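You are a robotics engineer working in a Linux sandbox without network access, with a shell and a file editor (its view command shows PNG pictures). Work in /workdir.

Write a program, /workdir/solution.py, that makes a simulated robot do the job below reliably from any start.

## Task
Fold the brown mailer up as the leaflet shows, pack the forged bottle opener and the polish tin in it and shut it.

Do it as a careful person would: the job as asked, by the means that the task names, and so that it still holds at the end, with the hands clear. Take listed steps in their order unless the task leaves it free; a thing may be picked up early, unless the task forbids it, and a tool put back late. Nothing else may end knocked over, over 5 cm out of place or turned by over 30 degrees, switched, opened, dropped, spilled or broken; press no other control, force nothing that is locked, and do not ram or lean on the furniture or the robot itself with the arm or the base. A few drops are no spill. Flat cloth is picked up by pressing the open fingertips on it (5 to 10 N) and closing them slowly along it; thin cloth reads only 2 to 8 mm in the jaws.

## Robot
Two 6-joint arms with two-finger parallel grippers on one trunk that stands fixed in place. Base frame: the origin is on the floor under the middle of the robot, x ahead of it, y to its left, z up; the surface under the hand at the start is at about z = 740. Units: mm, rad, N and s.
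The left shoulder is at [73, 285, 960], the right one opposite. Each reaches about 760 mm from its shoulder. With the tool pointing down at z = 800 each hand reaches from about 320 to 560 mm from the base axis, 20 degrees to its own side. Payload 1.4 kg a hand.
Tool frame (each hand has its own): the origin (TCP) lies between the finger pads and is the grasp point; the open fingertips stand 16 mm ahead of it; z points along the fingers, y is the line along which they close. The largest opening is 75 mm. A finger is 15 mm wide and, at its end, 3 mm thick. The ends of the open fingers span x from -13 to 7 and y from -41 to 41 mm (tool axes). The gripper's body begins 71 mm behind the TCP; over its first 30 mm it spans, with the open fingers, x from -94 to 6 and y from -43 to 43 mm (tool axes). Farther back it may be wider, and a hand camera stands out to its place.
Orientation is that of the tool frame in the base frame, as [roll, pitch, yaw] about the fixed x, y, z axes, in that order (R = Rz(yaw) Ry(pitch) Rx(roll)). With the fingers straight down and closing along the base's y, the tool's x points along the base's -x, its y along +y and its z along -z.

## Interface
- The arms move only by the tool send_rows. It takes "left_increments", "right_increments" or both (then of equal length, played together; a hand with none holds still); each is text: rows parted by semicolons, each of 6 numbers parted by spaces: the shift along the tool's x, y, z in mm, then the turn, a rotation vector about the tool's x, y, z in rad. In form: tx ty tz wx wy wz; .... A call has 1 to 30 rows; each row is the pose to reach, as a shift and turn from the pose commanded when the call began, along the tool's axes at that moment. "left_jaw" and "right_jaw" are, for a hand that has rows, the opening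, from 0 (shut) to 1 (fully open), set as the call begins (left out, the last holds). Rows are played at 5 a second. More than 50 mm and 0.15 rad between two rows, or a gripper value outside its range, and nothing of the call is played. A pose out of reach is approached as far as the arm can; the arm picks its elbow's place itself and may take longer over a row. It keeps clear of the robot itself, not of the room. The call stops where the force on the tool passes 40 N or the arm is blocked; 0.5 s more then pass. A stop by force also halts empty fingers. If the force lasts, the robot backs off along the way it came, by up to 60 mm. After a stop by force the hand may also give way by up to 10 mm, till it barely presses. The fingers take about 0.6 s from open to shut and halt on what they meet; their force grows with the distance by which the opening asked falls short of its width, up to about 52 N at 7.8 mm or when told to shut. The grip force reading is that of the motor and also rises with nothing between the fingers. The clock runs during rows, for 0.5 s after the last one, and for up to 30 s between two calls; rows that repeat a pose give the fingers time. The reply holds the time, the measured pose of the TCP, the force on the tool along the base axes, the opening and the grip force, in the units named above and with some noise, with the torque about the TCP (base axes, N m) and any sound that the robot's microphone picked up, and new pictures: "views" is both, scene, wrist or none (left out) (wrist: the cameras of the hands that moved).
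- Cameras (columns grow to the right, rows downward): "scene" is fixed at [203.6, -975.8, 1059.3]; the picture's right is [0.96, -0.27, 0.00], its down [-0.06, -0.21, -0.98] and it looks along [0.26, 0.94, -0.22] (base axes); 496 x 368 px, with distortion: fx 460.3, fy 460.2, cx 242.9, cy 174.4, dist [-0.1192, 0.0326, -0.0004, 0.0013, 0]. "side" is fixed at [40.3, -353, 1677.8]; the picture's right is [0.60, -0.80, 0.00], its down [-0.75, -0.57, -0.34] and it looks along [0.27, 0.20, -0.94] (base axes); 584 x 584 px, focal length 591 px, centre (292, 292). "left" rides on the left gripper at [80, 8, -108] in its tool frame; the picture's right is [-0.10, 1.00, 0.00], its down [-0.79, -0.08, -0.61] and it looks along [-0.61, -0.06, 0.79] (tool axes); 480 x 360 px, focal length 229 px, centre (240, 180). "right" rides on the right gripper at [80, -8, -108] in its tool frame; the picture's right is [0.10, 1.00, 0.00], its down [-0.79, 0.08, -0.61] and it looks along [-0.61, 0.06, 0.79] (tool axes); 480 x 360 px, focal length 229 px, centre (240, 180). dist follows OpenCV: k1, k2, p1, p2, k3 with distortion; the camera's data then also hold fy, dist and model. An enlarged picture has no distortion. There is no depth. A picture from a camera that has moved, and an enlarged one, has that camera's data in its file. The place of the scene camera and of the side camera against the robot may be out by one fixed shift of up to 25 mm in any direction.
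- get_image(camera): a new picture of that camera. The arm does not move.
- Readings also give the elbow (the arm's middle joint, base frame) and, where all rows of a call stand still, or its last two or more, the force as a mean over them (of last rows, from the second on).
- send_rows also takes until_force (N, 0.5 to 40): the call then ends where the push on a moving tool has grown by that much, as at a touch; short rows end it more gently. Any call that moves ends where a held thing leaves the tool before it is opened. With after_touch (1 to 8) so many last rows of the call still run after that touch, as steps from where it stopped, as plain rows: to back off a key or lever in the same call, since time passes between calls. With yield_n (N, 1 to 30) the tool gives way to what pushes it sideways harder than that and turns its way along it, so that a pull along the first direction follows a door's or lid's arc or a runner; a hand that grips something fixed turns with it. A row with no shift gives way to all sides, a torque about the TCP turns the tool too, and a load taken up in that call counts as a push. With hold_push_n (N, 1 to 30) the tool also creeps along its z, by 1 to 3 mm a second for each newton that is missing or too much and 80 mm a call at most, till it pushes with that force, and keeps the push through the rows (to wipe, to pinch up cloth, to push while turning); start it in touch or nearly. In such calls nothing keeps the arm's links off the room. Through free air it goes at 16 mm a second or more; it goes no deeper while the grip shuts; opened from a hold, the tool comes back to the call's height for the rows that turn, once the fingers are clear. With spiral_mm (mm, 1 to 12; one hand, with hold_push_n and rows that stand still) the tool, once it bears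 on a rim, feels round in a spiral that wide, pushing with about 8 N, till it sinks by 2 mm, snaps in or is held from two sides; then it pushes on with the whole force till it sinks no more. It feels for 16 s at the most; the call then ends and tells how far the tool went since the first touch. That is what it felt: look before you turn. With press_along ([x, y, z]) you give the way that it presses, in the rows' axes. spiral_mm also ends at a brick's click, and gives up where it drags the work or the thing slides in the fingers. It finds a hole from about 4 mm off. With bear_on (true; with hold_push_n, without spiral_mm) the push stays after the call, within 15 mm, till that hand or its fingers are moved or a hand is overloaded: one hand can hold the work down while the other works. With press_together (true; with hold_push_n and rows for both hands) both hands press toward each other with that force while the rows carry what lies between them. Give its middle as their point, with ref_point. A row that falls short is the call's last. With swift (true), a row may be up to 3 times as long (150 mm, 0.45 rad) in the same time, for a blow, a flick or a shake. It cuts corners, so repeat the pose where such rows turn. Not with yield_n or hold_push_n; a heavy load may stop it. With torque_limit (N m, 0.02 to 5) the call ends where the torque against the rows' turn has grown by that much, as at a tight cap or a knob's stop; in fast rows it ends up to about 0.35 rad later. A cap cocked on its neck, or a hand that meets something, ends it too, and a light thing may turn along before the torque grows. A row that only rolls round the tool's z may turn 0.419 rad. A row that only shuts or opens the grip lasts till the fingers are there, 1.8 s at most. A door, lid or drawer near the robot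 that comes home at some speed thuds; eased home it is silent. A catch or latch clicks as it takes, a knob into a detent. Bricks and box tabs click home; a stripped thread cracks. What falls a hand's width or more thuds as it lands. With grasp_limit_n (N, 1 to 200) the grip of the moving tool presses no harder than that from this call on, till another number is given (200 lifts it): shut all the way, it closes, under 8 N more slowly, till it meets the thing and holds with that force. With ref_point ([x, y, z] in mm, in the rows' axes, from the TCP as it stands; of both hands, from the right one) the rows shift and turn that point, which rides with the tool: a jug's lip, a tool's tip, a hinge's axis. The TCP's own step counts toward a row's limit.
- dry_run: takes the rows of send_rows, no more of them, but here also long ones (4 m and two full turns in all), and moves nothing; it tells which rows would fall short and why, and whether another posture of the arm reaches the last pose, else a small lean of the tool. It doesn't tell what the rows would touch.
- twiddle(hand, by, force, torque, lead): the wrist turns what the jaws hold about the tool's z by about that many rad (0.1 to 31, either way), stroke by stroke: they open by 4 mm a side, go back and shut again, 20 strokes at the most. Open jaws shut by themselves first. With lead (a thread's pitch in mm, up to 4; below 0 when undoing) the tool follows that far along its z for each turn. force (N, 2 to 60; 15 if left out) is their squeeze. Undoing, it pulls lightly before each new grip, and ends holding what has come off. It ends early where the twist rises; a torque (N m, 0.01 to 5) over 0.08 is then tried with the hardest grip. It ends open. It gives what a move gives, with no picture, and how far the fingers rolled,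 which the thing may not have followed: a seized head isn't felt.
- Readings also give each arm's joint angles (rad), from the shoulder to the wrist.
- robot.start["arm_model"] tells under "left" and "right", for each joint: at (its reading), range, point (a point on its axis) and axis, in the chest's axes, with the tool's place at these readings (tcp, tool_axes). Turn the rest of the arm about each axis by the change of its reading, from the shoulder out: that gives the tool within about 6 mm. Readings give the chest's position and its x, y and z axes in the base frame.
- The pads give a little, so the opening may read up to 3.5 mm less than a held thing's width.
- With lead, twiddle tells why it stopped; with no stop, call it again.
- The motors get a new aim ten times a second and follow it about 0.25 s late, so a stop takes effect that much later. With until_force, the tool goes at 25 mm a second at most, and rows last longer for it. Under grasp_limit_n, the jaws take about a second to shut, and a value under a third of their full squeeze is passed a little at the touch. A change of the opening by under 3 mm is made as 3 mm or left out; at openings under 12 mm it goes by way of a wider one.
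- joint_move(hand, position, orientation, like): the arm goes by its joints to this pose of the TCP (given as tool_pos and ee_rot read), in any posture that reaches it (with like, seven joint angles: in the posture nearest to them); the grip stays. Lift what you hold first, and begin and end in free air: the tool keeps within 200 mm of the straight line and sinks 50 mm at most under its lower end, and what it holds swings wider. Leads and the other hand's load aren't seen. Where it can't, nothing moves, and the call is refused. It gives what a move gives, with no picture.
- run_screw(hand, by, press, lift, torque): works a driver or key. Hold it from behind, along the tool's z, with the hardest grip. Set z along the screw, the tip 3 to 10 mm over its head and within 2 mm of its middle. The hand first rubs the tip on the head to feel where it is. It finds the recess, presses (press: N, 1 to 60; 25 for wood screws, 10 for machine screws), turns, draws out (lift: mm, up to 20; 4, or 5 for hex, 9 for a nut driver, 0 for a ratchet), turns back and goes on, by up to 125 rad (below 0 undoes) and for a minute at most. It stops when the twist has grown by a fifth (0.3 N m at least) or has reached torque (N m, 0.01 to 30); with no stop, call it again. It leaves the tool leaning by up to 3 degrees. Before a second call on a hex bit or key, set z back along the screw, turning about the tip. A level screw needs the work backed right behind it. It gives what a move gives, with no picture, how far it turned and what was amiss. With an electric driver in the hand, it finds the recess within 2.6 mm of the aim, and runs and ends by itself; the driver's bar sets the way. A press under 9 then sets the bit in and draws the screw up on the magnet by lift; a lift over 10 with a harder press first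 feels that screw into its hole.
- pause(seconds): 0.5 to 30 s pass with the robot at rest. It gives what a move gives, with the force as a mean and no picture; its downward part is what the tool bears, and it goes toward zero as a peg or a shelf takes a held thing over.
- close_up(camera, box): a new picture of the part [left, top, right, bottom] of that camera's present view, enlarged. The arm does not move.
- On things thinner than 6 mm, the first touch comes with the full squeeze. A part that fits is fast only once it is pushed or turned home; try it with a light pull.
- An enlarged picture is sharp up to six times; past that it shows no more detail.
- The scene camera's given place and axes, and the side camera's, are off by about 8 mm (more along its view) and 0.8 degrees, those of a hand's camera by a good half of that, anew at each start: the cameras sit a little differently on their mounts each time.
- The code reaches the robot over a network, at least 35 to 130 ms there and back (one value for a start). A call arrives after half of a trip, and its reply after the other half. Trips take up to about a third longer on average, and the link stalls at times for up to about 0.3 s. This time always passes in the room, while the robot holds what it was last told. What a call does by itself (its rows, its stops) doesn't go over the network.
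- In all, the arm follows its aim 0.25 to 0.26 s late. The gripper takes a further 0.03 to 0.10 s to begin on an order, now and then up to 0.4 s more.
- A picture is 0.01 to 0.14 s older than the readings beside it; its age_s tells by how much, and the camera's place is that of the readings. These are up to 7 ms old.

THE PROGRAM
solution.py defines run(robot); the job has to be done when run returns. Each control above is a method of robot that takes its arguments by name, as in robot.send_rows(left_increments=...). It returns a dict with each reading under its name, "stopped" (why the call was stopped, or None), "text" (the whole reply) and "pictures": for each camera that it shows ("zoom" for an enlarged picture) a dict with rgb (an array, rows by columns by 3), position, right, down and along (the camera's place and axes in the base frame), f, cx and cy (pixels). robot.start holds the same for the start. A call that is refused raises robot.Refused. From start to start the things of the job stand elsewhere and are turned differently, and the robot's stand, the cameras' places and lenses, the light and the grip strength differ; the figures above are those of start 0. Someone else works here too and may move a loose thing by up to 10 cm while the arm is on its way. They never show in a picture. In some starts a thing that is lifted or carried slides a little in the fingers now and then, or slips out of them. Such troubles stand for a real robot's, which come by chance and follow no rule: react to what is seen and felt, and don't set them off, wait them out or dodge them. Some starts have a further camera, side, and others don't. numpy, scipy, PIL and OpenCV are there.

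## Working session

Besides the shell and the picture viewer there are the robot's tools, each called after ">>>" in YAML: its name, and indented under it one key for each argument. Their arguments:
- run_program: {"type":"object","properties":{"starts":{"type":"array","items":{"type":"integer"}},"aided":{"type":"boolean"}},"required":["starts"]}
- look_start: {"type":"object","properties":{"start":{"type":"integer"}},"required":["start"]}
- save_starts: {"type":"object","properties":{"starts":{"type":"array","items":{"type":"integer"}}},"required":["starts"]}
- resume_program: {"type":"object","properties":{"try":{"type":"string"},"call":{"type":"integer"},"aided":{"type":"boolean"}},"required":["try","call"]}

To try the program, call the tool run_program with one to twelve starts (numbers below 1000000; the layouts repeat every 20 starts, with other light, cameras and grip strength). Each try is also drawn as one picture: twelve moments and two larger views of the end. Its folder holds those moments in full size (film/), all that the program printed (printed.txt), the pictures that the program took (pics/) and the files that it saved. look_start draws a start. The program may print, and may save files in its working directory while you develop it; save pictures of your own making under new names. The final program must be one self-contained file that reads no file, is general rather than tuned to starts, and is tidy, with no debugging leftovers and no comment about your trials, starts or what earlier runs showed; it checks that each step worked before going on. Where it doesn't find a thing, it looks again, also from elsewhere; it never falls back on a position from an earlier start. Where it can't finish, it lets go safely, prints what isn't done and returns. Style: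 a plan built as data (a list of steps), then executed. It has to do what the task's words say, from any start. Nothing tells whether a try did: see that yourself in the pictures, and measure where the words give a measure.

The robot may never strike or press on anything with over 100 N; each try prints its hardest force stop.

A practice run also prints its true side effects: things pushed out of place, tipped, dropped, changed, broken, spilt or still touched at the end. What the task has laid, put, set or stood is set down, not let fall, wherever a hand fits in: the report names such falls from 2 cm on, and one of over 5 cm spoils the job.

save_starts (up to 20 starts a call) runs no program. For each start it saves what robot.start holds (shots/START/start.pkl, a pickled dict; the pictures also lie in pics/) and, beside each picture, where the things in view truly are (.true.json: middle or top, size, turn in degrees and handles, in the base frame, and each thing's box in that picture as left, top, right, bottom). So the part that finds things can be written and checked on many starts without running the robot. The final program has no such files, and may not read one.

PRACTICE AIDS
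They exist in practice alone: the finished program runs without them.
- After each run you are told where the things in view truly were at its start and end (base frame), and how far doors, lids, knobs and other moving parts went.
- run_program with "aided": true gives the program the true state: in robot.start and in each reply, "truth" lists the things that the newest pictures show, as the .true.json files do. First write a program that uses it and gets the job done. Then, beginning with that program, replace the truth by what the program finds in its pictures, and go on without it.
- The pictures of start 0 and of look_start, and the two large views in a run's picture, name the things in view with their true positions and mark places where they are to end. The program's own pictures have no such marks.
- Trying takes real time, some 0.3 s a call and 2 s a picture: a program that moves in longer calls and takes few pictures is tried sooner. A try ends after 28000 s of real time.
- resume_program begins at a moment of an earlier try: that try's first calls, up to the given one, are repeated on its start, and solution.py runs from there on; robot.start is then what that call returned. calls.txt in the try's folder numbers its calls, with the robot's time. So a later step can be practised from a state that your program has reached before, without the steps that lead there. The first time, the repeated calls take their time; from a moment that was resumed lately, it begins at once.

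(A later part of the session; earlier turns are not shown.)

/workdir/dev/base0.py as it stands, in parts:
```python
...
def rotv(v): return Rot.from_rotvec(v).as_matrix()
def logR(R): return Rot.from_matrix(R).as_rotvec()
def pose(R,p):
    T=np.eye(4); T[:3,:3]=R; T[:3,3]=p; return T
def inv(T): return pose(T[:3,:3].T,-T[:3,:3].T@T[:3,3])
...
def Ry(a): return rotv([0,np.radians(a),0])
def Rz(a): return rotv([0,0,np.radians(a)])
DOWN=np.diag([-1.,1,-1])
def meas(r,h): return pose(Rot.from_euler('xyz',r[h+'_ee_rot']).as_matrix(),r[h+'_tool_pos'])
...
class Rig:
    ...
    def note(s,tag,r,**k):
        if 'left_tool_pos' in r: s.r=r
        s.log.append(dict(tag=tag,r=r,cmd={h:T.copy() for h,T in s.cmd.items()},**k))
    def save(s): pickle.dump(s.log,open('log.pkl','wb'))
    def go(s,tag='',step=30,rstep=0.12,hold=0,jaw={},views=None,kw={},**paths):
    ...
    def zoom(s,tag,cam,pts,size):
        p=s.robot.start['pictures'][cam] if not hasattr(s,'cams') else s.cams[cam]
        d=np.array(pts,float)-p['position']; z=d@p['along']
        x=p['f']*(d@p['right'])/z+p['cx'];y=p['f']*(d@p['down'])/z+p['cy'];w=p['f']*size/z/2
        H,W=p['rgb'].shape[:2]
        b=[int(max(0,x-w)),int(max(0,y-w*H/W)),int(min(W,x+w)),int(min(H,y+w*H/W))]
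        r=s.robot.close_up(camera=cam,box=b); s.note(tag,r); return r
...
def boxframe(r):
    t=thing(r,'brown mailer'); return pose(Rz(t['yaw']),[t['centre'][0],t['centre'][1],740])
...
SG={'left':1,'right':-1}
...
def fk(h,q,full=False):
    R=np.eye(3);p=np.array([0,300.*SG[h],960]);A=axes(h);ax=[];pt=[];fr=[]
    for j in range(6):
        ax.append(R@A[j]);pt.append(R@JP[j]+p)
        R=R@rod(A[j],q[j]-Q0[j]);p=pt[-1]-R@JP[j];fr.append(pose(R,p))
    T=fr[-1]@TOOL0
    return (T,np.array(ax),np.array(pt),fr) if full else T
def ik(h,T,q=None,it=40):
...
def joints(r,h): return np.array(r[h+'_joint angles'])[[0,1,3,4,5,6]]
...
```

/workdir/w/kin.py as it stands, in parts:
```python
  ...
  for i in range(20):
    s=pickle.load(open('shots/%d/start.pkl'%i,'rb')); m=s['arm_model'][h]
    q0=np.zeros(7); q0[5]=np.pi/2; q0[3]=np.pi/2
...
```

```bash
cd /workdir; cat > w/flat.py <<'E'
import sys; sys.path.insert(0,'dev')
from base0 import *
np.set_printoptions(suppress=True,precision=2,linewidth=150)
HALF=[(0,-98.2),(4,-99),(7.5,-101),(10,-104.3),(11.5,-109),(95.5,-109),(97,-106.8),(122,-105),(147.3,-90.3),(147.3,-63.5),(143.7,-59.8),None,(151.7,-57.7),(152,-53.3),(208.5,-50.4),(208.5,-41),(211,-39),(211,-21),(208.5,-19),(208.5,19),(211,21),(211,39),(208.5,41),(208.5,50.4),(152,53.3),(151.7,57.7),None,(143.7,59.8),(147.3,63.5),(147.3,90.3),(122,105),(97,106.8),None,(94.3,113.4),(99,116),(107,122.3),(116,133.2),(124.7,147.8),(130.6,157.6),(130.6,196),(88,211.8),(87.7,218),(82,220),(82,244),(80.3,251.4),(76,258.3),(68.7,263.2),(60.4,265.2),(0,265.2)]
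def samples(step=5):
    P=[];N=[]
    for a,b in zip(HALF,HALF[1:]):
        if a is None or b is None: continue
        a=np.array(a);b=np.array(b);L=np.linalg.norm(b-a)
        if L<6: continue
        t=(b-a)/L;n=max(1,int((L-3)/step))
        for s in (np.arange(n)+.5)/n:
            p=a+t*(1.5+s*(L-3))
            for m in(1,-1): P.append([p[0]*m,p[1],0]);N.append([t[1]*m,-t[0],0])
    for m in(1,-1):
        for k in(1,-1):
            for v in(22,26,30,34,38):
                P+=[[m*89.2,k*v,0],[m*94,k*v,0]];N+=[[m,0,0],[-m,0,0]]
            P+=[[m*91.6,k*18,0],[m*91.6,k*41,0]];N+=[[0,k,0],[0,-k,0]]
    return np.array(P),np.array(N)
def campose(p): return pose(np.array([p['right'],p['down'],p['along']]).T,p['position'])
def proj(p,C,X):
    d=(X-C[:3,3])@C[:3,:3]; z=np.maximum(d[:,2],1)
    return np.c_[p['f']*d[:,0]/z+p['cx']-.5,p['f']*d[:,1]/z+p['cy']-.5],d[:,2]
if __name__=='__main__':
    L=pickle.load(open('runs/005_start1/log.pkl','rb')); B=boxframe(L[0]['r']); P,N=samples(3)
    ims=[]
    for l in L[1:5]+L[33:37]:
        h=[k for k in l['r']['pictures']][0]; p=l['r']['pictures'][h]; im=p['rgb'][:,:,::-1].copy()
        x,z=proj(p,inv(B)@campose(p),P)
        for a in x[z>10]: cv2.circle(im,(int(a[0]),int(a[1])),1,(0,255,0),-1)
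        ims.append(im)
    cv2.imwrite('w/o.png',np.vstack([np.hstack(ims[:4]),np.hstack(ims[4:])]))
    for l in L[1:]:
        h='left' if L.index(l)<32 else 'right'
        M=meas(l['r'],h)
        if L.index(l)%6==0: print((M[:3,3]-l['cmd'][h][:3,3]),(fk(h,joints(l['r'],h))[:3,3]-M[:3,3]),np.degrees(logR(fk(h,joints(l['r'],h))[:3,:3]@M[:3,:3].T)))
E
sed -i 's/L.index(l)/[id(x) for x in L].index(id(l))/g' w/flat.py; python3 w/flat.py
```

```text
[ 0.41 -0.62 -0.8 ] [-0.   -0.35  0.25] [ 0.04 -0.    0.06]
[-0.04  3.82 -1.62] [ 0.05  0.3  -0.14] [ 0.06 -0.    0.03]
[-0.09 -0.9   0.37] [0.38 0.37 0.41] [-0.05 -0.08  0.08]
[ 1.96 -0.5   0.21] [-0.38 -0.06 -0.04] [-0.01  0.01 -0.09]
[-0.96 -0.33  0.31] [-0.    0.4  -0.21] [ 0.08  0.03 -0.02]
[-0.13  1.12 -0.62] [-0.11 -0.23 -0.47] [-0.02  0.02 -0.06]
[-1.02  1.13 -0.38] [-0.37  0.41 -0.06] [0.05 0.04 0.06]
[0.08 0.21 0.21] [-0.05  0.12 -0.21] [0.02 0.04 0.04]
[-0.74 -0.51  0.58] [0.09 0.25 0.54] [ 0.06 -0.07 -0.05]
[-0.46 -0.26 -1.25] [0.11 0.45 0.39] [0.07 0.02 0.03]
```

View /workdir/w/o.png

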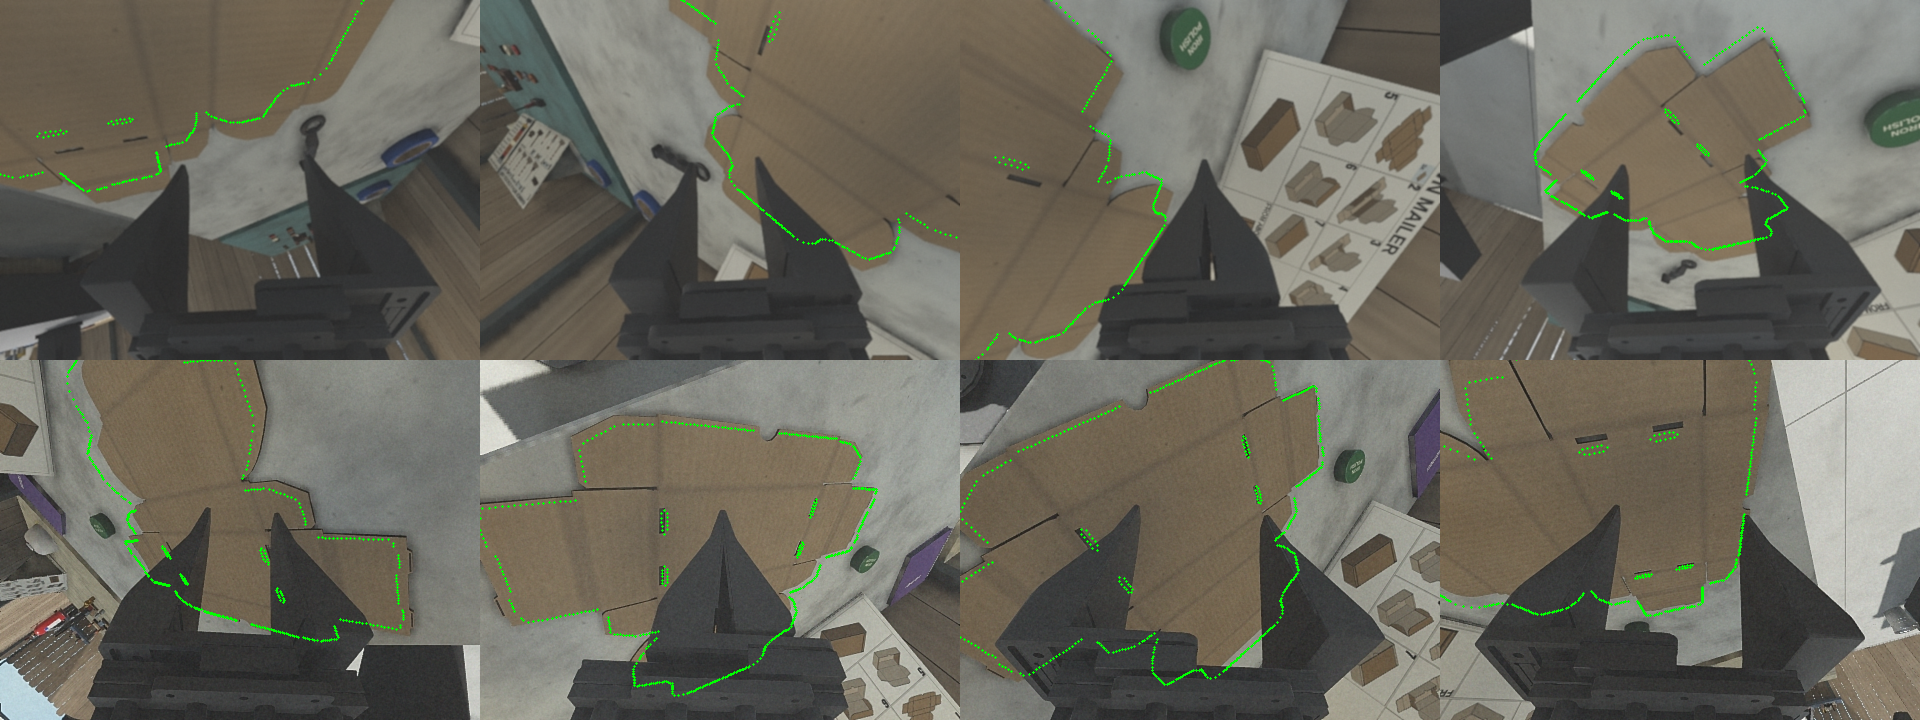

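```bash
cd /workdir; cat > w/fit.py <<'E'
import sys; sys.path.insert(0,'w')
from flat import *
from scipy.optimize import least_squares
P0,N0=samples(4)
def feat(p):
    f=cv2.GaussianBlur(p['rgb'].astype('f4'),(0,0),.8)
    return (f[...,0]-f[...,2])/(f.sum(-1)+30),f.mean(-1)
def samp(im,x): return cv2.remap(im,x[...,0].astype('f4'),x[...,1].astype('f4'),cv2.INTER_LINEAR,borderMode=cv2.BORDER_CONSTANT,borderValue=np.nan)
def match(p,F,C,rng):
    c,g=F
    P=P0.copy(); P[:,2]=np.where(((C[:3,3]-P)*N0).sum(1)>0,0.8,3)
    x,z=proj(p,C,P); T=np.cross([0,0,1],N0); x2,_=proj(p,C,P+T); x3,_=proj(p,C,P+N0)
    t=x2-x; n=np.c_[t[:,1],-t[:,0]]; n/=np.linalg.norm(n,axis=1)[:,None]+1e-9; n*=np.sign(((x3-x)*n).sum(1))[:,None]
    s=np.arange(-rng-3,rng+3.01,.5); X=x[:,None]+s[None,:,None]*n[:,None]
    cc=samp(c,X); gg=samp(g,X)
    d=cc[:,:-6]-cc[:,6:]; sm=s[3:-3]
    gm=np.nanmedian(samp(g,proj(p,C,P-6*N0)[0][:,None]))
    ok=(gg[:,6:]>.65*gm)&(cc[:,:-6]>.07)
    d=np.nan_to_num(np.where(ok,d,0)); k=(d*(1-.3*np.abs(sm)/rng)).argmax(1); i=np.arange(len(k))
    good=(z>30)&(d[i,k]>.04)&(k>2)&(k<len(sm)-3)
    k=np.clip(k,3,len(sm)-4); w=np.stack([np.maximum(d[i,k+j]-.6*d[i,k],0) for j in range(-3,4)],1)
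    off=sm[k]+(w@np.arange(-3,4)*.5)/(w.sum(1)+1e-9)
    return P[good],(x+off[:,None]*n)[good],n[good]
def D(x): return pose(rotv(x[3:]/200),x[:3])
def fit(p,C0):
    F=feat(p); x=np.zeros(6)
    for rng,sc in((30,8),(20,4),(10,2),(6,1),(4,.5),(3,.5)):
        P,y,n=match(p,F,C0@D(x),rng)
        if len(P)<30: return None
        f=lambda x:np.r_[((proj(p,C0@D(x),P)[0]-y)*n).sum(1),x/30*sc]
        r=least_squares(f,x,loss='cauchy',f_scale=sc); x=r.x
    e=r.fun[:-6]
    return C0@D(x),(P,y,n),(np.abs(e)<1).sum(),np.median(np.abs(e)),r.jac
if __name__=='__main__':
  for run in sys.argv[1:]:
    L=pickle.load(open(run+'/log.pkl','rb')); B=boxframe(L[0]['r']); out=[]
    for l in L:
        if l['tag']!='cal':continue
        h=list(l['r']['pictures'])[0]; p=l['r']['pictures'][h]; C0=inv(B)@campose(p)
        o=fit(p,C0)
        if o is None: continue
        M=meas(l['r'],h); TC=inv(M)@campose(p); Mt=B@o[0]@inv(TC)
        if len(out)%4==0: print(h,o[2],round(o[3],2),Mt[:3,3]-M[:3,3],np.degrees(logR(M[:3,:3].T@Mt[:3,:3])))
        out.append(dict(h=h,q=joints(l['r'],h),M=M,C=campose(p),Ct=B@o[0],m=o[1],n=o[2],e=o[3],p={k:p[k] for k in('f','cx','cy')},B=B,F=l['r'][h+'_mean force']))
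    pickle.dump(out,open(run+'/fit.pkl','wb'))
E
python3 w/fit.py runs/005_start1 runs/005_start7 2>&1 | grep -v Warn
```

```text
left 121 0.1 [  0.48   7.51 -13.18] [ 2.21  1.7  -0.18]
left 137 0.16 [-2.8   1.69 -6.08] [-0.96  2.45  0.59]
left 140 0.13 [ 1.83 -3.54 -8.6 ] [-2.53  0.35  0.86]
left 178 0.2 [ 1.23  6.36 -7.71] [-0.65  1.61  2.36]
left 152 0.14 [-0.54 -4.59 -5.67] [-2.19  1.02  0.02]
left 136 0.1 [-1.99  6.98 -9.37] [-0.18  2.58 -0.11]
left 49 0.47 [ -7.87  16.29 -91.16] [  4.23 -27.29  -0.05]
left 97 0.14 [-0.29 -2.34 -8.5 ] [-1.68  1.28  1.44]
right 191 0.15 [ 2.1   0.75 -4.  ] [-1.49 -2.12 -2.02]
right 187 0.13 [ 0.4   2.15 -3.29] [-2.04 -1.28 -0.07]
right 83 0.16 [ 1.    9.82 -8.52] [ 2.06 -2.43 -1.25]
right 47 0.24 [-1.31 -5.03  4.22] [-2.36 -1.58 -1.59]
right 200 0.17 [ 1.11  7.79 -5.13] [ 0.58 -2.29  0.29]
right 100 0.14 [-6.35 10.77  6.58] [ 2.33  0.31 -2.28]
right 189 0.18 [ 0.24  2.71 -7.32] [-0.94 -2.24 -2.5 ]
left 98 0.16 [-3.36 17.49  3.52] [2.17 5.42 1.62]
left 178 0.08 [ -0.59  11.65 -10.19] [-2.04  5.15 -2.46]
left 187 0.17 [ 2.89 19.57 -5.18] [ 6.35  0.82 -0.04]
left 201 0.11 [  1.77   8.78 -16.36] [-5.79  2.48 -1.12]
left 55 0.29 [ 4.65 21.97 20.24] [5.55 3.18 6.62]
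left 129 0.11 [ 2.82 26.06 -4.33] [3.1  5.81 1.2 ]
left 100 0.15 [1.51 9.48 4.  ] [-5.97  0.57  2.75]
right 210 0.12 [-11.11   3.05   5.7 ] [ 3.39 -1.41  1.41]
right 119 0.08 [-12.42  -0.2   13.74] [-1.88 -1.96 -2.07]
right 199 0.14 [-9.38  6.42 -0.51] [ 0.38 -3.92  0.84]
right 171 0.18 [-10.57   7.54   4.51] [-0.88 -3.52  0.29]
right 200 0.13 [-11.67  16.61   4.4 ] [-2.85 -0.69  1.36]
right 127 0.15 [-3.71  0.97  3.6 ] [ 2.6  -3.35 -0.03]
right 172 0.13 [-6.74  5.4  13.12] [-3.   -1.53 -1.18]
```

```bash
cd /workdir; cat > w/model.py <<'E'
import sys; sys.path.insert(0,'w')
from fit import *
MASS=[(1,[80,0,132],1.3),(2,[200,0,310],1.0),(3,[375,0,340],.45),(4,[410,0,324],.4),(5,[470,0,318],.75)]
def grav(h,q):
    T,ax,pt,fr=fk(h,q,True); t=np.zeros(6)
    for j,c,m in MASS:
        x=fr[j][:3,:3]@c+fr[j][:3,3]
        t[:j+1]+=(np.cross(x-pt[:j+1],[0,0,-9.81*m])*ax[:j+1]).sum(1)/1000
    return t
if __name__=='__main__':
 for run in sys.argv[1:]:
  O=pickle.load(open(run+'/fit.pkl','rb'))
  for h in('left','right'):
    A=[o for o in O if o['h']==h]
    for i,o in enumerate(A): o['dir']=np.sign(o['q']-A[i-1]['q']) if i else np.zeros(6)
    A=[o for o in A if o['n']>110 and o['e']<.25]
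    for o in A: o['g']=grav(h,o['q']); o['TC']=inv(fk(h,o['q']))@o['C']
    for name,feats in dict(off=[],grav=['g'],gs=['g','s'],gsd=['g','s','d'],gsq=['g','s','q'],gq=['g','q'],all=['g','s','d','q']).items():
        def dq(x,o):
            F=dict(g=o['g'],s=np.tanh(o['g']/.03),d=o['dir'],q=o['q']-np.array([0,.7,1.3,.8,1.57,0]))
            return (x[12:18]+sum(x[18+6*k:24+6*k]*F[f] for k,f in enumerate(feats)))/57.3
        def res(x):
            r=[]
            for o in A:
                E=inv(o['Ct'])@D(x[6:12])@fk(h,o['q']+dq(x,o))@o['TC']@D(x[:6])
                r.append(np.r_[E[:3,3],logR(E[:3,:3])*200])
            return np.r_[np.ravel(r),x[:6]/4,x[6:12],x[12:]/10]
        r=least_squares(res,np.zeros(18+6*len(feats)),loss='soft_l1'); e=r.fun[:6*len(A)].reshape(-1,6)
        print(run[-6:],h,len(A),name,np.sqrt((e**2).mean(0)))
        if name in('all',): print(r.x.reshape(-1,6))
E
python3 w/model.py runs/005_start1 runs/005_start7
```

```text
start1 left 21 off [0.54 0.78 0.64 0.69 0.72 0.54]
start1 left 21 grav [0.52 0.69 0.57 0.63 0.55 0.45]
start1 left 21 gs [0.5  0.68 0.49 0.5  0.54 0.47]
start1 left 21 gsd [0.45 0.71 0.46 0.48 0.51 0.49]
start1 left 21 gsq [0.51 0.7  0.51 0.52 0.52 0.45]
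start1 left 21 gq [0.54 0.7  0.57 0.63 0.49 0.43]
start1 left 21 all [0.47 0.71 0.48 0.49 0.5  0.46]
[[-2.8  -4.25 -0.95  0.51 -0.75  1.46]
 [ 1.24  0.99  0.02  0.34  0.49 -2.7 ]
 [-0.78  0.01 -0.8   1.92  0.32 -0.28]
 [ 0.    0.05  0.23  0.27 -1.33 -0.24]
 [ 0.    0.01 -0.8   0.04  0.36  0.04]
 [-0.03 -0.    0.01  0.03  0.1   0.01]
 [-0.03 -0.07  0.15 -0.01 -0.12 -0.07]]
start1 right 24 off [0.98 0.69 0.65 0.44 0.7  0.33]
start1 right 24 grav [1.04 0.69 0.6  0.32 0.62 0.23]
start1 right 24 gs [1.02 0.68 0.58 0.33 0.64 0.24]
start1 right 24 gsd [1.03 0.56 0.56 0.29 0.56 0.26]
start1 right 24 gsq [0.85 0.54 0.57 0.28 0.63 0.27]
start1 right 24 gq [0.86 0.55 0.57 0.28 0.64 0.27]
start1 right 24 all [0.88 0.5  0.56 0.27 0.55 0.28]
[[-0.96  2.22  5.49  0.3  -0.75 -0.04]
 [-0.01  0.02 -0.15 -0.23 -2.57 -0.01]
 [-0.01  0.78  0.42 -3.51  0.16 -1.15]
 [ 0.   -0.11  0.01  0.58  0.81  0.07]
 [-0.    0.78  0.42  0.    0.01 -0.05]
 [-0.05 -0.02  0.   -0.    0.03 -0.04]
 [-0.21  0.52 -0.37  0.26  0.22 -0.02]]
start7 left 21 off [7.81 1.13 1.1  1.19 4.01 2.17]
start7 left 21 grav [7.8  1.17 1.03 1.03 4.08 2.23]
start7 left 21 gs [7.76 1.15 0.98 0.98 4.02 2.18]
start7 left 21 gsd [7.57 1.05 0.96 0.89 4.02 2.1 ]
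start7 left 21 gsq [7.55 1.04 0.88 0.8  3.98 2.14]
start7 left 21 gq [7.59 1.04 0.97 0.94 4.02 2.18]
start7 left 21 all [7.36 1.   0.87 0.73 3.93 2.07]
[[-0.96 -1.76 -2.63 -0.41  0.39  1.13]
 [ 1.19  0.42 -0.65 -0.15  1.11 -8.86]
 [-2.41  0.35  0.18  5.36  1.45 -0.66]
 [ 0.   -0.02 -0.03  0.65 -6.89 -2.81]
 [-0.    0.35  0.18  0.17  0.34  0.2 ]
 [-0.07  0.01 -0.06  0.04  0.06  0.03]
 [-0.06 -0.4  -0.48  0.61 -3.   -0.04]]
start7 right 26 off [1.06 0.72 0.8  0.66 0.67 0.65]
start7 right 26 grav [1.05 0.7  0.58 0.35 0.58 0.45]
start7 right 26 gs [1.02 0.69 0.6  0.34 0.58 0.45]
start7 right 26 gsd [0.9  0.62 0.48 0.36 0.5  0.45]
start7 right 26 gsq [0.78 0.6  0.6  0.37 0.55 0.38]
start7 right 26 gq [0.8  0.6  0.58 0.38 0.55 0.38]
start7 right 26 all [0.74 0.57 0.5  0.37 0.5  0.39]
[[  2.86   0.75 -10.68   0.11  -0.16  -2.  ]
 [  0.07  -0.89   0.25   0.41  -3.21  -0.08]
 [  0.26   0.13   0.45  -4.17  -0.61   0.77]
 [ -0.     0.07  -0.1    0.56   1.83  -0.5 ]
 [  0.     0.13   0.45   0.09  -0.04   0.05]
 [ -0.06  -0.08  -0.01   0.01   0.02  -0.05]
 [ -0.22  -0.66  -0.57  -0.02   0.56  -0.06]]
```

```bash
cd /workdir; cat > w/model2.py <<'E'
import sys; sys.path.insert(0,'w')
from model import *
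for run in sys.argv[1:]:
    O=pickle.load(open(run+'/fit.pkl','rb'))
    A=[o for o in O if o['n']>110 and o['e']<.25]
    for o in A: o['q']=ik(o['h'],o['M'],o['q'])[0]; o['g']=grav(o['h'],o['q']); o['TC']=inv(o['M'])@o['C']
    def res(x):
        r=[]
        for o in A:
            y=x[:18] if o['h']=='left' else x[18:36]
            E=inv(o['Ct'])@fk(o['h'],o['q']+(y[6:12]+y[12:18]*o['g'])/57.3)@o['TC']@D(y[:6])
            r.append(np.r_[E[:3,3],logR(E[:3,:3])*200])
        s=np.r_[[6]*3,[1.5]*3,[3]*6,[.2,.2,.2,1,1,1]]
        return np.r_[np.ravel(r)/.5,x/np.r_[s,s]]
    r=least_squares(res,np.zeros(36),loss='cauchy',f_scale=3); e=r.fun[:6*len(A)].reshape(-1,6)*.5
    print(np.median(np.abs(e),0)); print(r.x.reshape(-1,6).round(2).tolist())
    print({h:np.mean([o['TC'] for o in A if o['h']==h],0)[:3].round(4).tolist() for h in SG})
E
python3 w/model2.py runs/005_start1 runs/005_start7
cat > dev/e4.py <<'E'
def run(robot):
    g=Rig(robot); g.note('start',robot.start)
    h='left'
    cam=robot.start['pictures']['side']['position']
    c=np.array([480,250,1080.])
    for name,R in dict(a=Ry(-85)@DOWN,b=Ry(-85)@DOWN@Rz(90),c=Ry(-85)@DOWN@Rz(-90)).items():
        # tool z square to the line of sight
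        d=c-cam; d/=np.linalg.norm(d); z=np.array([1,0,0.]); z-=d*(d@z); z/=np.linalg.norm(z)
        R=np.array([d,np.cross(z,d),z]).T@Rz(dict(a=0,b=90,c=-90)[name])
        T=pose(R,c+z*70)
        r=robot.joint_move(hand=h,position=T[:3,3].tolist(),orientation=Rot.from_matrix(R).as_euler('xyz').tolist()); g.cmd[h]=T; g.note('jm',r)
        for j in (1,0):
            g.go('j',hold=5,jaw={h:j},**{h:T})
            g.zoom('tip','side',c+z*50,110)
            if j: g.zoom('all','side',c-z*20,300)
    g.save()
E
cat dev/base0.py dev/e4.py > solution.py
```

```text
[1.64 0.98 0.78 0.5  0.63 0.45]
[[-2.87, -5.15, 0.43, 0.47, 0.15, 0.08], [-0.29, 2.16, -3.35, 2.83, 0.32, -0.95], [-0.0, -0.03, 0.14, 0.61, 0.06, 0.68], [-1.37, 2.91, 4.16, 0.08, -0.71, -0.45], [0.9, -2.07, 0.1, -4.6, 0.71, -0.16], [0.0, 0.01, 0.74, -0.16, 0.44, -0.34]]
{'left': [[-0.0971, -0.7869, -0.6094, 80.2099], [0.9953, -0.0768, -0.0594, 8.0749], [-0.0, -0.6123, 0.7907, -108.0674]], 'right': [[0.0977, -0.7869, -0.6093, 79.578], [0.9952, 0.0772, 0.0599, -7.9092], [-0.0, -0.6123, 0.7906, -107.7984]]}
[1.61 1.8  1.16 0.82 0.81 0.58]
[[1.54, -3.91, -0.11, 0.55, -0.19, -0.18], [-1.19, 4.77, -7.6, 7.53, 1.39, -2.01], [-0.0, -0.12, 0.5, 0.37, -0.16, 0.53], [4.62, 3.68, -12.99, -0.32, -1.18, -1.22], [0.85, -3.08, 2.78, -6.27, -0.26, 1.05], [0.0, 0.09, 0.43, 0.2, 0.34, 0.44]]
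{'left': [[-0.0976, -0.7872, -0.609, 80.1579], [0.9952, -0.0775, -0.0594, 8.2598], [-0.0004, -0.6118, 0.791, -107.8464]], 'right': [[0.0973, -0.7868, -0.6095, 79.7212], [0.9953, 0.077, 0.0596, -8.0834], [0.0, -0.6124, 0.7906, -107.9162]]}
```

>>> run_program:
  starts: [1]

```text
start 1: the program crashed; ended at 0 s after 1 calls; force stops 0; side effects: none; picture: runs/006_start1/film.png
truly, at the start (base frame, mm): brown mailer middle [429.0, 12.0, 741.0], turned -115.0 degrees; forged bottle opener middle [604.0, -256.0, 750.0], turned 82.0 degrees; brown mailer inside top [433.0, 11.0, 743.0], turned -115.0 degrees; polish tin middle [615.0, 225.0, 750.0], turned -121.0 degrees; brown mailer left front ear middle [405.0, 155.0, 741.0], turned to -0.0 degrees (shut 90.0, open 0.0); brown mailer right inner wall middle [352.0, -155.0, 741.0], turned to 0.0 degrees (shut 90.0, open 0.0); brown mailer left inner wall middle [506.0, 180.0, 741.0], turned to 0.0 degrees (shut 90.0, open 0.0); brown mailer left wall top middle [494.0, 153.0, 741.0], turned to 0.0 degrees (shut 90.0, open 0.0); brown mailer right wall top middle [364.0, -128.0, 741.0], turned to 0.0 degrees (shut 90.0, open 0.0); brown mailer left outer wall middle [482.0, 126.0, 741.0], turned to -0.0 degrees (shut 90.0, open 0.0)
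truly, at the end (base frame, mm): brown mailer middle [429.0, 12.0, 741.0], turned -115.0 degrees; forged bottle opener middle [604.0, -256.0, 750.0], turned 82.0 degrees; brown mailer inside top [433.0, 11.0, 743.0], turned -115.0 degrees; polish tin middle [615.0, 225.0, 750.0], turned -121.0 degrees; brown mailer left front ear middle [405.0, 155.0, 741.0], turned to -0.0 degrees (shut 90.0, open 0.0); brown mailer right inner wall middle [352.0, -155.0, 741.0], turned to 0.0 degrees (shut 90.0, open 0.0); brown mailer left inner wall middle [506.0, 180.0, 741.0], turned to 0.0 degrees (shut 90.0, open 0.0); brown mailer left wall top middle [494.0, 153.0, 741.0], turned to 0.0 degrees (shut 90.0, open 0.0); brown mailer right wall top middle [364.0, -128.0, 741.0], turned to 0.0 degrees (shut 90.0, open 0.0); brown mailer left outer wall middle [482.0, 126.0, 741.0], turned to -0.0 degrees (shut 90.0, open 0.0)
truly, parts that move: brown mailer left front ear turns from 90 (shut) to 0 (open) degrees: -0 at the start, -0 to -0 on the way, -0 at the end; brown mailer right inner wall turns from 90 (shut) to 0 (open) degrees: 0 at the start, 0 to 0 on the way, 0 at the end; brown mailer left inner wall turns from 90 (shut) to 0 (open) degrees: 0 at the start, 0 to 0 on the way, 0 at the end; brown mailer left wall top turns from 90 (shut) to 0 (open) degrees: 0 at the start, 0 to 0 on the way, 0 at the end; brown mailer right wall top turns from 90 (shut) to 0 (open) degrees: 0 at the start, 0 to 0 on the way, 0 at the end; brown mailer left outer wall turns from 90 (shut) to 0 (open) degrees: -0 at the start, -0 to -0 on the way, -0 at the end
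Traceback (most recent call last):
  File "solution.py", line 96, in run
    r=robot.joint_move(hand=h,position=T[:3,3].tolist(),orientation=Rot.from_matrix(R).as_euler('xyz').tolist()); g.cmd[h]=T; g.note('jm',r)
Refused: it found no way there; nothing moved
```

```bash
cd /workdir; cat > w/model2.py <<'E'
import sys; sys.path.insert(0,'w')
from model import *
for run in sys.argv[1:]:
  O=pickle.load(open(run+'/fit.pkl','rb'))
  A=[o for o in O if o['n']>110 and o['e']<.25]
  for o in A: o['q']=ik(o['h'],o['M'],o['q'])[0]; o['g']=grav(o['h'],o['q']); o['TC']=inv(o['M'])@o['C']
  B=A[0]['B']
  for bs in (.01,3):
    def res(x):
        r=[]
        for o in A:
            y=x[:24] if o['h']=='left' else x[24:48]
            S=pose(np.eye(3),[60,300*SG[o['h']],920])
            E=inv(B@D(x[48:54])@inv(B)@o['Ct'])@S@D(y[18:])@inv(S)@fk(o['h'],o['q']+(y[6:12]+y[12:18]*o['g'])/57.3)@o['TC']@D(y[:6])
            r.append(np.r_[E[:3,3],logR(E[:3,:3])*200])
        s=np.r_[[6]*3,[1.5]*3,[3]*6,[.2,.2,.2,1,1,1],[bs]*5,.01]
        return np.r_[np.ravel(r)/.5,x/np.r_[s,s,1,1,.3,.01,.01,2]]
    r=least_squares(res,np.zeros(54),loss='cauchy',f_scale=3); e=r.fun[:6*len(A)].reshape(-1,6)*.5
    print(np.median(np.abs(e),0)); print(r.x.reshape(-1,6))
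E
python3 w/model2.py runs/005_start1 runs/005_start7
python3 - <<'E'
import sys; sys.path.insert(0,'/workdir/dev')
from base0 import *
cam=np.array([245,177,1804.])
for c in ([480,250,1080.],[480,200,950],[450,150,900]):
  c=np.array(c,float)
  for a in (0,180,90,-90):
    d=c-cam; d/=np.linalg.norm(d); z=np.array([1,0,0.]); z-=d*(d@z); z/=np.linalg.norm(z)
    R=np.array([d,np.cross(z,d),z]).T@Rz(a)
    q,e=ik('left',pose(R,c+z*70),[0,.3,2,-.5,1.57,0],100); print(c,a,q.round(2),round(e,1))
E
```

```text
[0.39 0.57 0.47 0.49 0.35 0.25]
[[ -3.56  -4.16  -0.68   0.34   0.19   0.37]
 [ -1.84   0.24  -0.78   1.87   0.4   -0.45]
 [  0.     0.03   0.13   0.38   0.14   1.07]
 [  0.    -0.     0.     0.    -0.     0.  ]
 [ -1.07   2.04   5.92   0.27  -0.57  -0.41]
 [  2.04  -0.15  -0.67  -3.03   0.58  -1.04]
 [ -0.    -0.     0.22   0.14   0.03   0.07]
 [ -0.     0.    -0.    -0.    -0.     0.  ]
 [-12.47  -4.5   -0.01  -0.    -0.     7.23]]
[0.29 0.43 0.28 0.29 0.24 0.25]
[[-3.4  -4.12 -0.75  0.22  0.2   0.34]
 [-0.48  0.81 -0.74  1.85  0.02 -0.45]
 [ 0.    0.02  0.15  0.36  0.64  2.45]
 [ 6.86 -4.11 -0.39  0.14 -2.58  0.  ]
 [-1.29  2.01  5.8   0.16 -0.46 -0.42]
 [ 0.39 -0.39  0.09 -2.63  0.02 -1.02]
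 [-0.    0.06  0.09  0.31  0.57  0.43]
 [-7.98 -1.5  -3.41  0.04 -3.87  0.  ]
 [-0.51 -0.22  0.03 -0.   -0.    1.97]]
[0.44 0.6  0.44 0.4  0.43 0.32]
[[ -1.98  -2.03  -2.33   0.02   0.27   0.39]
 [ -3.56   0.65  -0.83   5.28   1.32  -0.84]
 [  0.    -0.02   0.26   0.29   0.55   1.64]
 [  0.     0.    -0.     0.    -0.     0.  ]
 [  4.01   0.8  -10.16   0.04  -1.07  -1.05]
 [  3.52  -0.37  -0.62  -3.8   -0.31   0.19]
 [ -0.     0.04   0.14   0.49  -0.27   0.48]
 [  0.    -0.     0.    -0.    -0.     0.  ]
 [-20.61  -3.29   0.46  -0.     0.    12.42]]
[0.34 0.57 0.27 0.24 0.38 0.33]
[[ -1.88  -1.74  -2.56  -0.11   0.27   0.32]
 [ -0.15   0.4   -0.87   6.32   1.15  -0.7 ]
 [ -0.     0.02   0.13   0.41   0.82   1.31]
 [ 20.39  -2.65  -6.26  -0.57  -1.89   0.  ]
 [  3.75   0.23  -9.55  -0.03  -1.05  -0.92]
 [  0.45   0.42  -0.48  -3.86  -1.04   0.47]
 [ -0.     0.02   0.13   0.56   0.57   0.84]
 [-12.71  -4.46   0.02  -1.05  -3.7    0.  ]
 [ -0.71   0.04   0.04  -0.     0.     1.  ]]
[ 480.  250. 1080.] 0 [ 0.16  0.11  2.36 -1.21  1.69 -0.15] 0.0
[ 480.  250. 1080.] 180 [ 0.07  0.52  2.34 -1.54  1.56  2.06] 203.8
[ 480.  250. 1080.] 90 [ 0.27  0.32  2.34 -1.4   1.8  -1.75] 0.0
[ 480.  250. 1080.] -90 [ 0.01  0.25  2.38 -1.37  1.55  1.47] 0.0
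[480. 200. 950.] 0 [ 0.31  0.58  2.43 -1.54  1.86 -0.11] 55.9
[480. 200. 950.] 180 [-2.58  2.06  3.05 -1.54  3.06 -2.06] 735.4
[480. 200. 950.] 90 [ 0.41  0.8   2.31 -1.54  1.96 -1.71] 85.1
[480. 200. 950.] -90 [ 0.17  0.75  2.46 -1.54  1.73  1.5 ] 116.2
[450. 150. 900.] 0 [ 0.48  0.74  2.49 -1.54  2.05 -0.09] 111.5
[450. 150. 900.] 180 [ 0.61  1.36  2.19 -1.54  2.54 -2.06] 278.0
[450. 150. 900.] 90 [ 0.58  0.96  2.3  -1.54  2.14 -1.69] 116.8
[450. 150. 900.] -90 [ 0.35  0.91  2.62 -1.54  1.91  1.52] 210.5
```

```bash
cd /workdir; cat > dev/e4.py <<'E'
def run(robot):
    g=Rig(robot); g.note('start',robot.start)
    h='left'
    cam=robot.start['pictures']['side']['position']
    c=np.array([480,250,1080.])
    g.go('a',left=pose(Ry(-30)@DOWN,[400,300,1000]))
    for name in 'ac':
        d=c-cam; d/=np.linalg.norm(d); z=np.array([1,0,0.]); z-=d*(d@z); z/=np.linalg.norm(z)
        R=np.array([d,np.cross(z,d),z]).T@Rz(dict(a=0,b=90,c=-90)[name])
        T=pose(R,c+z*70)
        for j in (1,0):
            g.go('j',hold=5,jaw={h:j},**{h:T})
            g.zoom('tip','side',c+z*50,130)
            if j: g.zoom('all','side',c-z*30,330)
    g.save()
E
cat dev/base0.py dev/e4.py > solution.py
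```

```text
(no output)
```

>>> run_program:
  starts: [1]
  aided: true

```text
start 1: the program ran to its end; ended at 16 s after 11 calls; force stops 0; side effects: none; picture: runs/007_start1/film.png
truly, at the start (base frame, mm): brown mailer middle [429.0, 12.0, 741.0], turned -115.0 degrees; forged bottle opener middle [604.0, -256.0, 750.0], turned 82.0 degrees; brown mailer inside top [433.0, 11.0, 743.0], turned -115.0 degrees; polish tin middle [615.0, 225.0, 750.0], turned -121.0 degrees; brown mailer left front ear middle [405.0, 155.0, 741.0], turned to -0.0 degrees (shut 90.0, open 0.0); brown mailer right inner wall middle [352.0, -155.0, 741.0], turned to 0.0 degrees (shut 90.0, open 0.0); brown mailer left inner wall middle [506.0, 180.0, 741.0], turned to 0.0 degrees (shut 90.0, open 0.0); brown mailer left wall top middle [494.0, 153.0, 741.0], turned to 0.0 degrees (shut 90.0, open 0.0); brown mailer right wall top middle [364.0, -128.0, 741.0], turned to 0.0 degrees (shut 90.0, open 0.0); brown mailer left outer wall middle [482.0, 126.0, 741.0], turned to -0.0 degrees (shut 90.0, open 0.0)
truly, at the end (base frame, mm): brown mailer middle [429.0, 12.0, 741.0], turned -115.0 degrees; forged bottle opener middle [604.0, -256.0, 750.0], turned 82.0 degrees; brown mailer inside top [433.0, 11.0, 743.0], turned -115.0 degrees; polish tin middle [615.0, 225.0, 750.0], turned -121.0 degrees; brown mailer left inner wall middle [506.0, 180.0, 741.0], turned to 0.0 degrees (shut 90.0, open 0.0); brown mailer left wall top middle [494.0, 153.0, 741.0], turned to 0.0 degrees (shut 90.0, open 0.0); brown mailer left outer wall middle [482.0, 126.0, 741.0], turned to -0.0 degrees (shut 90.0, open 0.0); brown mailer left back ear middle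 [553.0, 87.0, 741.0], turned to 0.0 degrees (shut 90.0, open 0.0); brown mailer left front ear middle [405.0, 155.0, 741.0], turned to -0.0 degrees (shut 90.0, open 0.0); brown mailer left lid wing middle [624.0, 40.0, 741.0], turned to 0.0 degrees (shut 90.0, open 0.0); brown mailer right inner wall middle [352.0, -155.0, 741.0], turned to 0.0 degrees (shut 90.0, open 0.0); leaflet middle [860.0, 54.0, 873.0], turned -88.0 degrees; brown mailer back wall middle [505.0, -22.0, 741.0], turned to -0.0 degrees (shut 90.0, open 0.0); brown mailer right wall top middle [364.0, -128.0, 741.0], turned to 0.0 degrees (shut 90.0, open 0.0); brown mailer front wall middle [354.0, 47.0, 741.0], turned to 0.0 degrees (shut 90.0, open 0.0)
truly, parts that move: brown mailer left front ear turns from 90 (shut) to 0 (open) degrees: -0 at the start, -0 to -0 on the way, -0 at the end; brown mailer right inner wall turns from 90 (shut) to 0 (open) degrees: 0 at the start, 0 to 0 on the way, 0 at the end; brown mailer left inner wall turns from 90 (shut) to 0 (open) degrees: 0 at the start, 0 to 0 on the way, 0 at the end; brown mailer left wall top turns from 90 (shut) to 0 (open) degrees: 0 at the start, 0 to 0 on the way, 0 at the end; brown mailer right wall top turns from 90 (shut) to 0 (open) degrees: 0 at the start, 0 to 0 on the way, 0 at the end; brown mailer left outer wall turns from 90 (shut) to 0 (open) degrees: -0 at the start, -0 to -0 on the way, -0 at the end; brown mailer front wall turns from 90 (shut) to 0 (open) degrees: 0 at the start, 0 to 0 on the way, 0 at the end; brown mailer left back ear turns from 90 (shut) to 0 (open) degrees: 0 at the start, 0 to 0 on the way, 0 at the end
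```

```bash
cd /workdir; cat > w/grip.py <<'E'
import sys; sys.path.insert(0,'w')
from flat import *
L=pickle.load(open('runs/007_start1/log.pkl','rb'))
ims=[]
for l in L:
    if l['tag'] in('tip','all'):
        p=l['r']['pictures']['zoom']; im=np.clip(p['rgb'][:,:,::-1]*1.6,0,255).astype('u1'); T=l['cmd']['left']
        C=inv(T)@campose(p); ax=1 if abs(C[0,3])>abs(C[1,3]) else 0
        st=10 if l['tag']=='tip' else 20
        for a in range(-120,121,st):
            for z in range(-260,41,st):
                X=np.zeros((1,3));X[0,ax]=a;X[0,2]=z
                x=proj(p,C,X)[0][0]; cv2.circle(im,(int(x[0]),int(x[1])),3 if a==0 and z==0 else 1,(0,0,255) if a==0 or z==0 else (0,255,0),-1)
                if (z==20 and a%20==0) : cv2.putText(im,str(a),(int(x[0]),int(x[1])),0,.35,(0,255,255))
        ims.append(im)
cv2.imwrite('w/o.png',np.vstack([np.hstack(ims[:3]),np.hstack(ims[3:])]))
E
python3 w/grip.py
```

```text
(no output)
```

View /workdir/w/o.png

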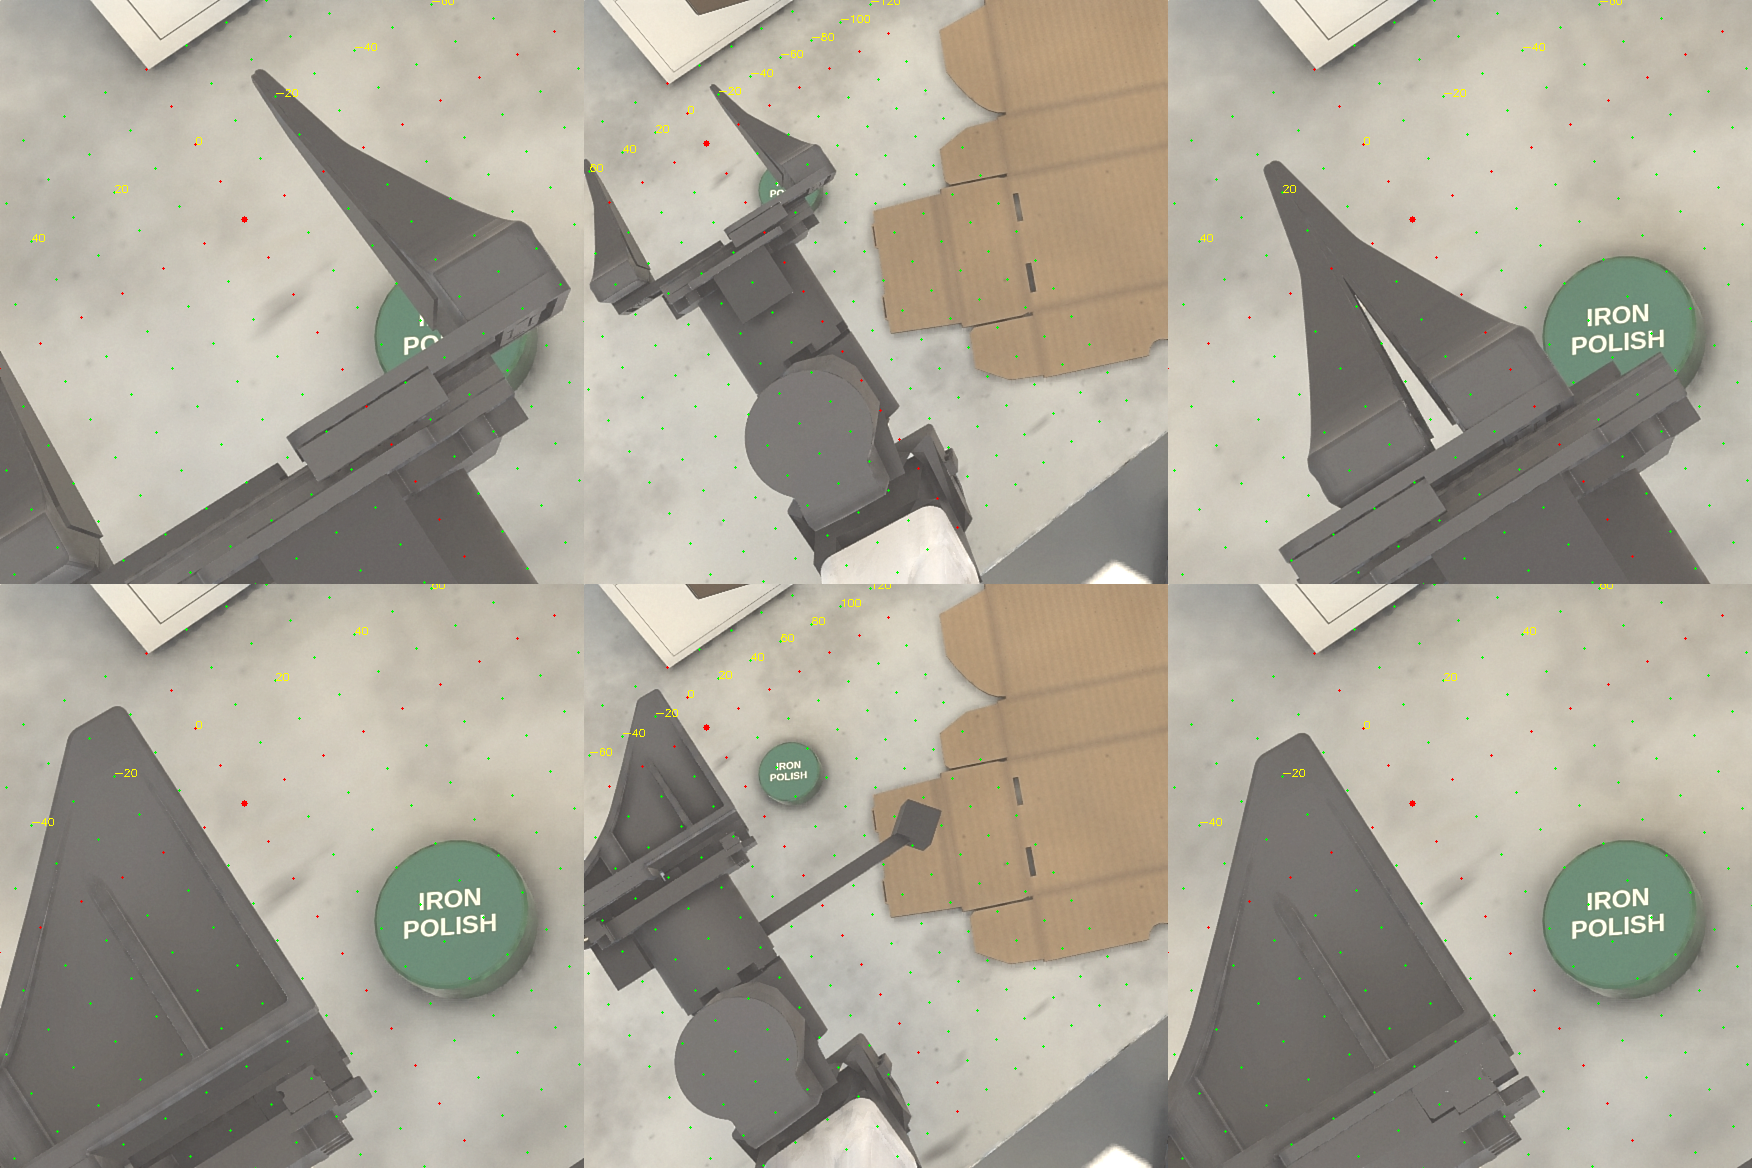

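```bash
cd /workdir; cat > w/lay.py <<'E'
import sys; sys.path.insert(0,'w')
from flat import *
ims=[]
Y,X=np.meshgrid(np.arange(600,-600,-3.2),np.arange(900,50,-3.2))
P=np.stack([X,Y,X*0+741],-1).reshape(-1,3)
for i in range(20):
    s=pickle.load(open('shots/%d/start.pkl'%i,'rb')); p=s['pictures']['side']
    x,z=proj(p,campose(p),P); x=x.reshape(X.shape+(2,)).astype('f4')
    im=cv2.remap(p['rgb'][:,:,::-1].copy(),x[...,0],x[...,1],cv2.INTER_LINEAR)
    for a in range(100,900,100):
        for b in range(-500,600,100): cv2.circle(im,(int((600-b)/3.2),int((900-a)/3.2)),2 if (a,b)==(400,0) else 1,(0,0,255) if b==0 else (0,255,0),-1)
    cv2.putText(im,str(i),(5,25),0,0.8,(0,255,255),2); ims.append(im)
cv2.imwrite('w/o.png',np.vstack([np.hstack(ims[r*5:r*5+5]) for r in range(4)]))
E
python3 w/lay.py
```

```text
(no output)
```

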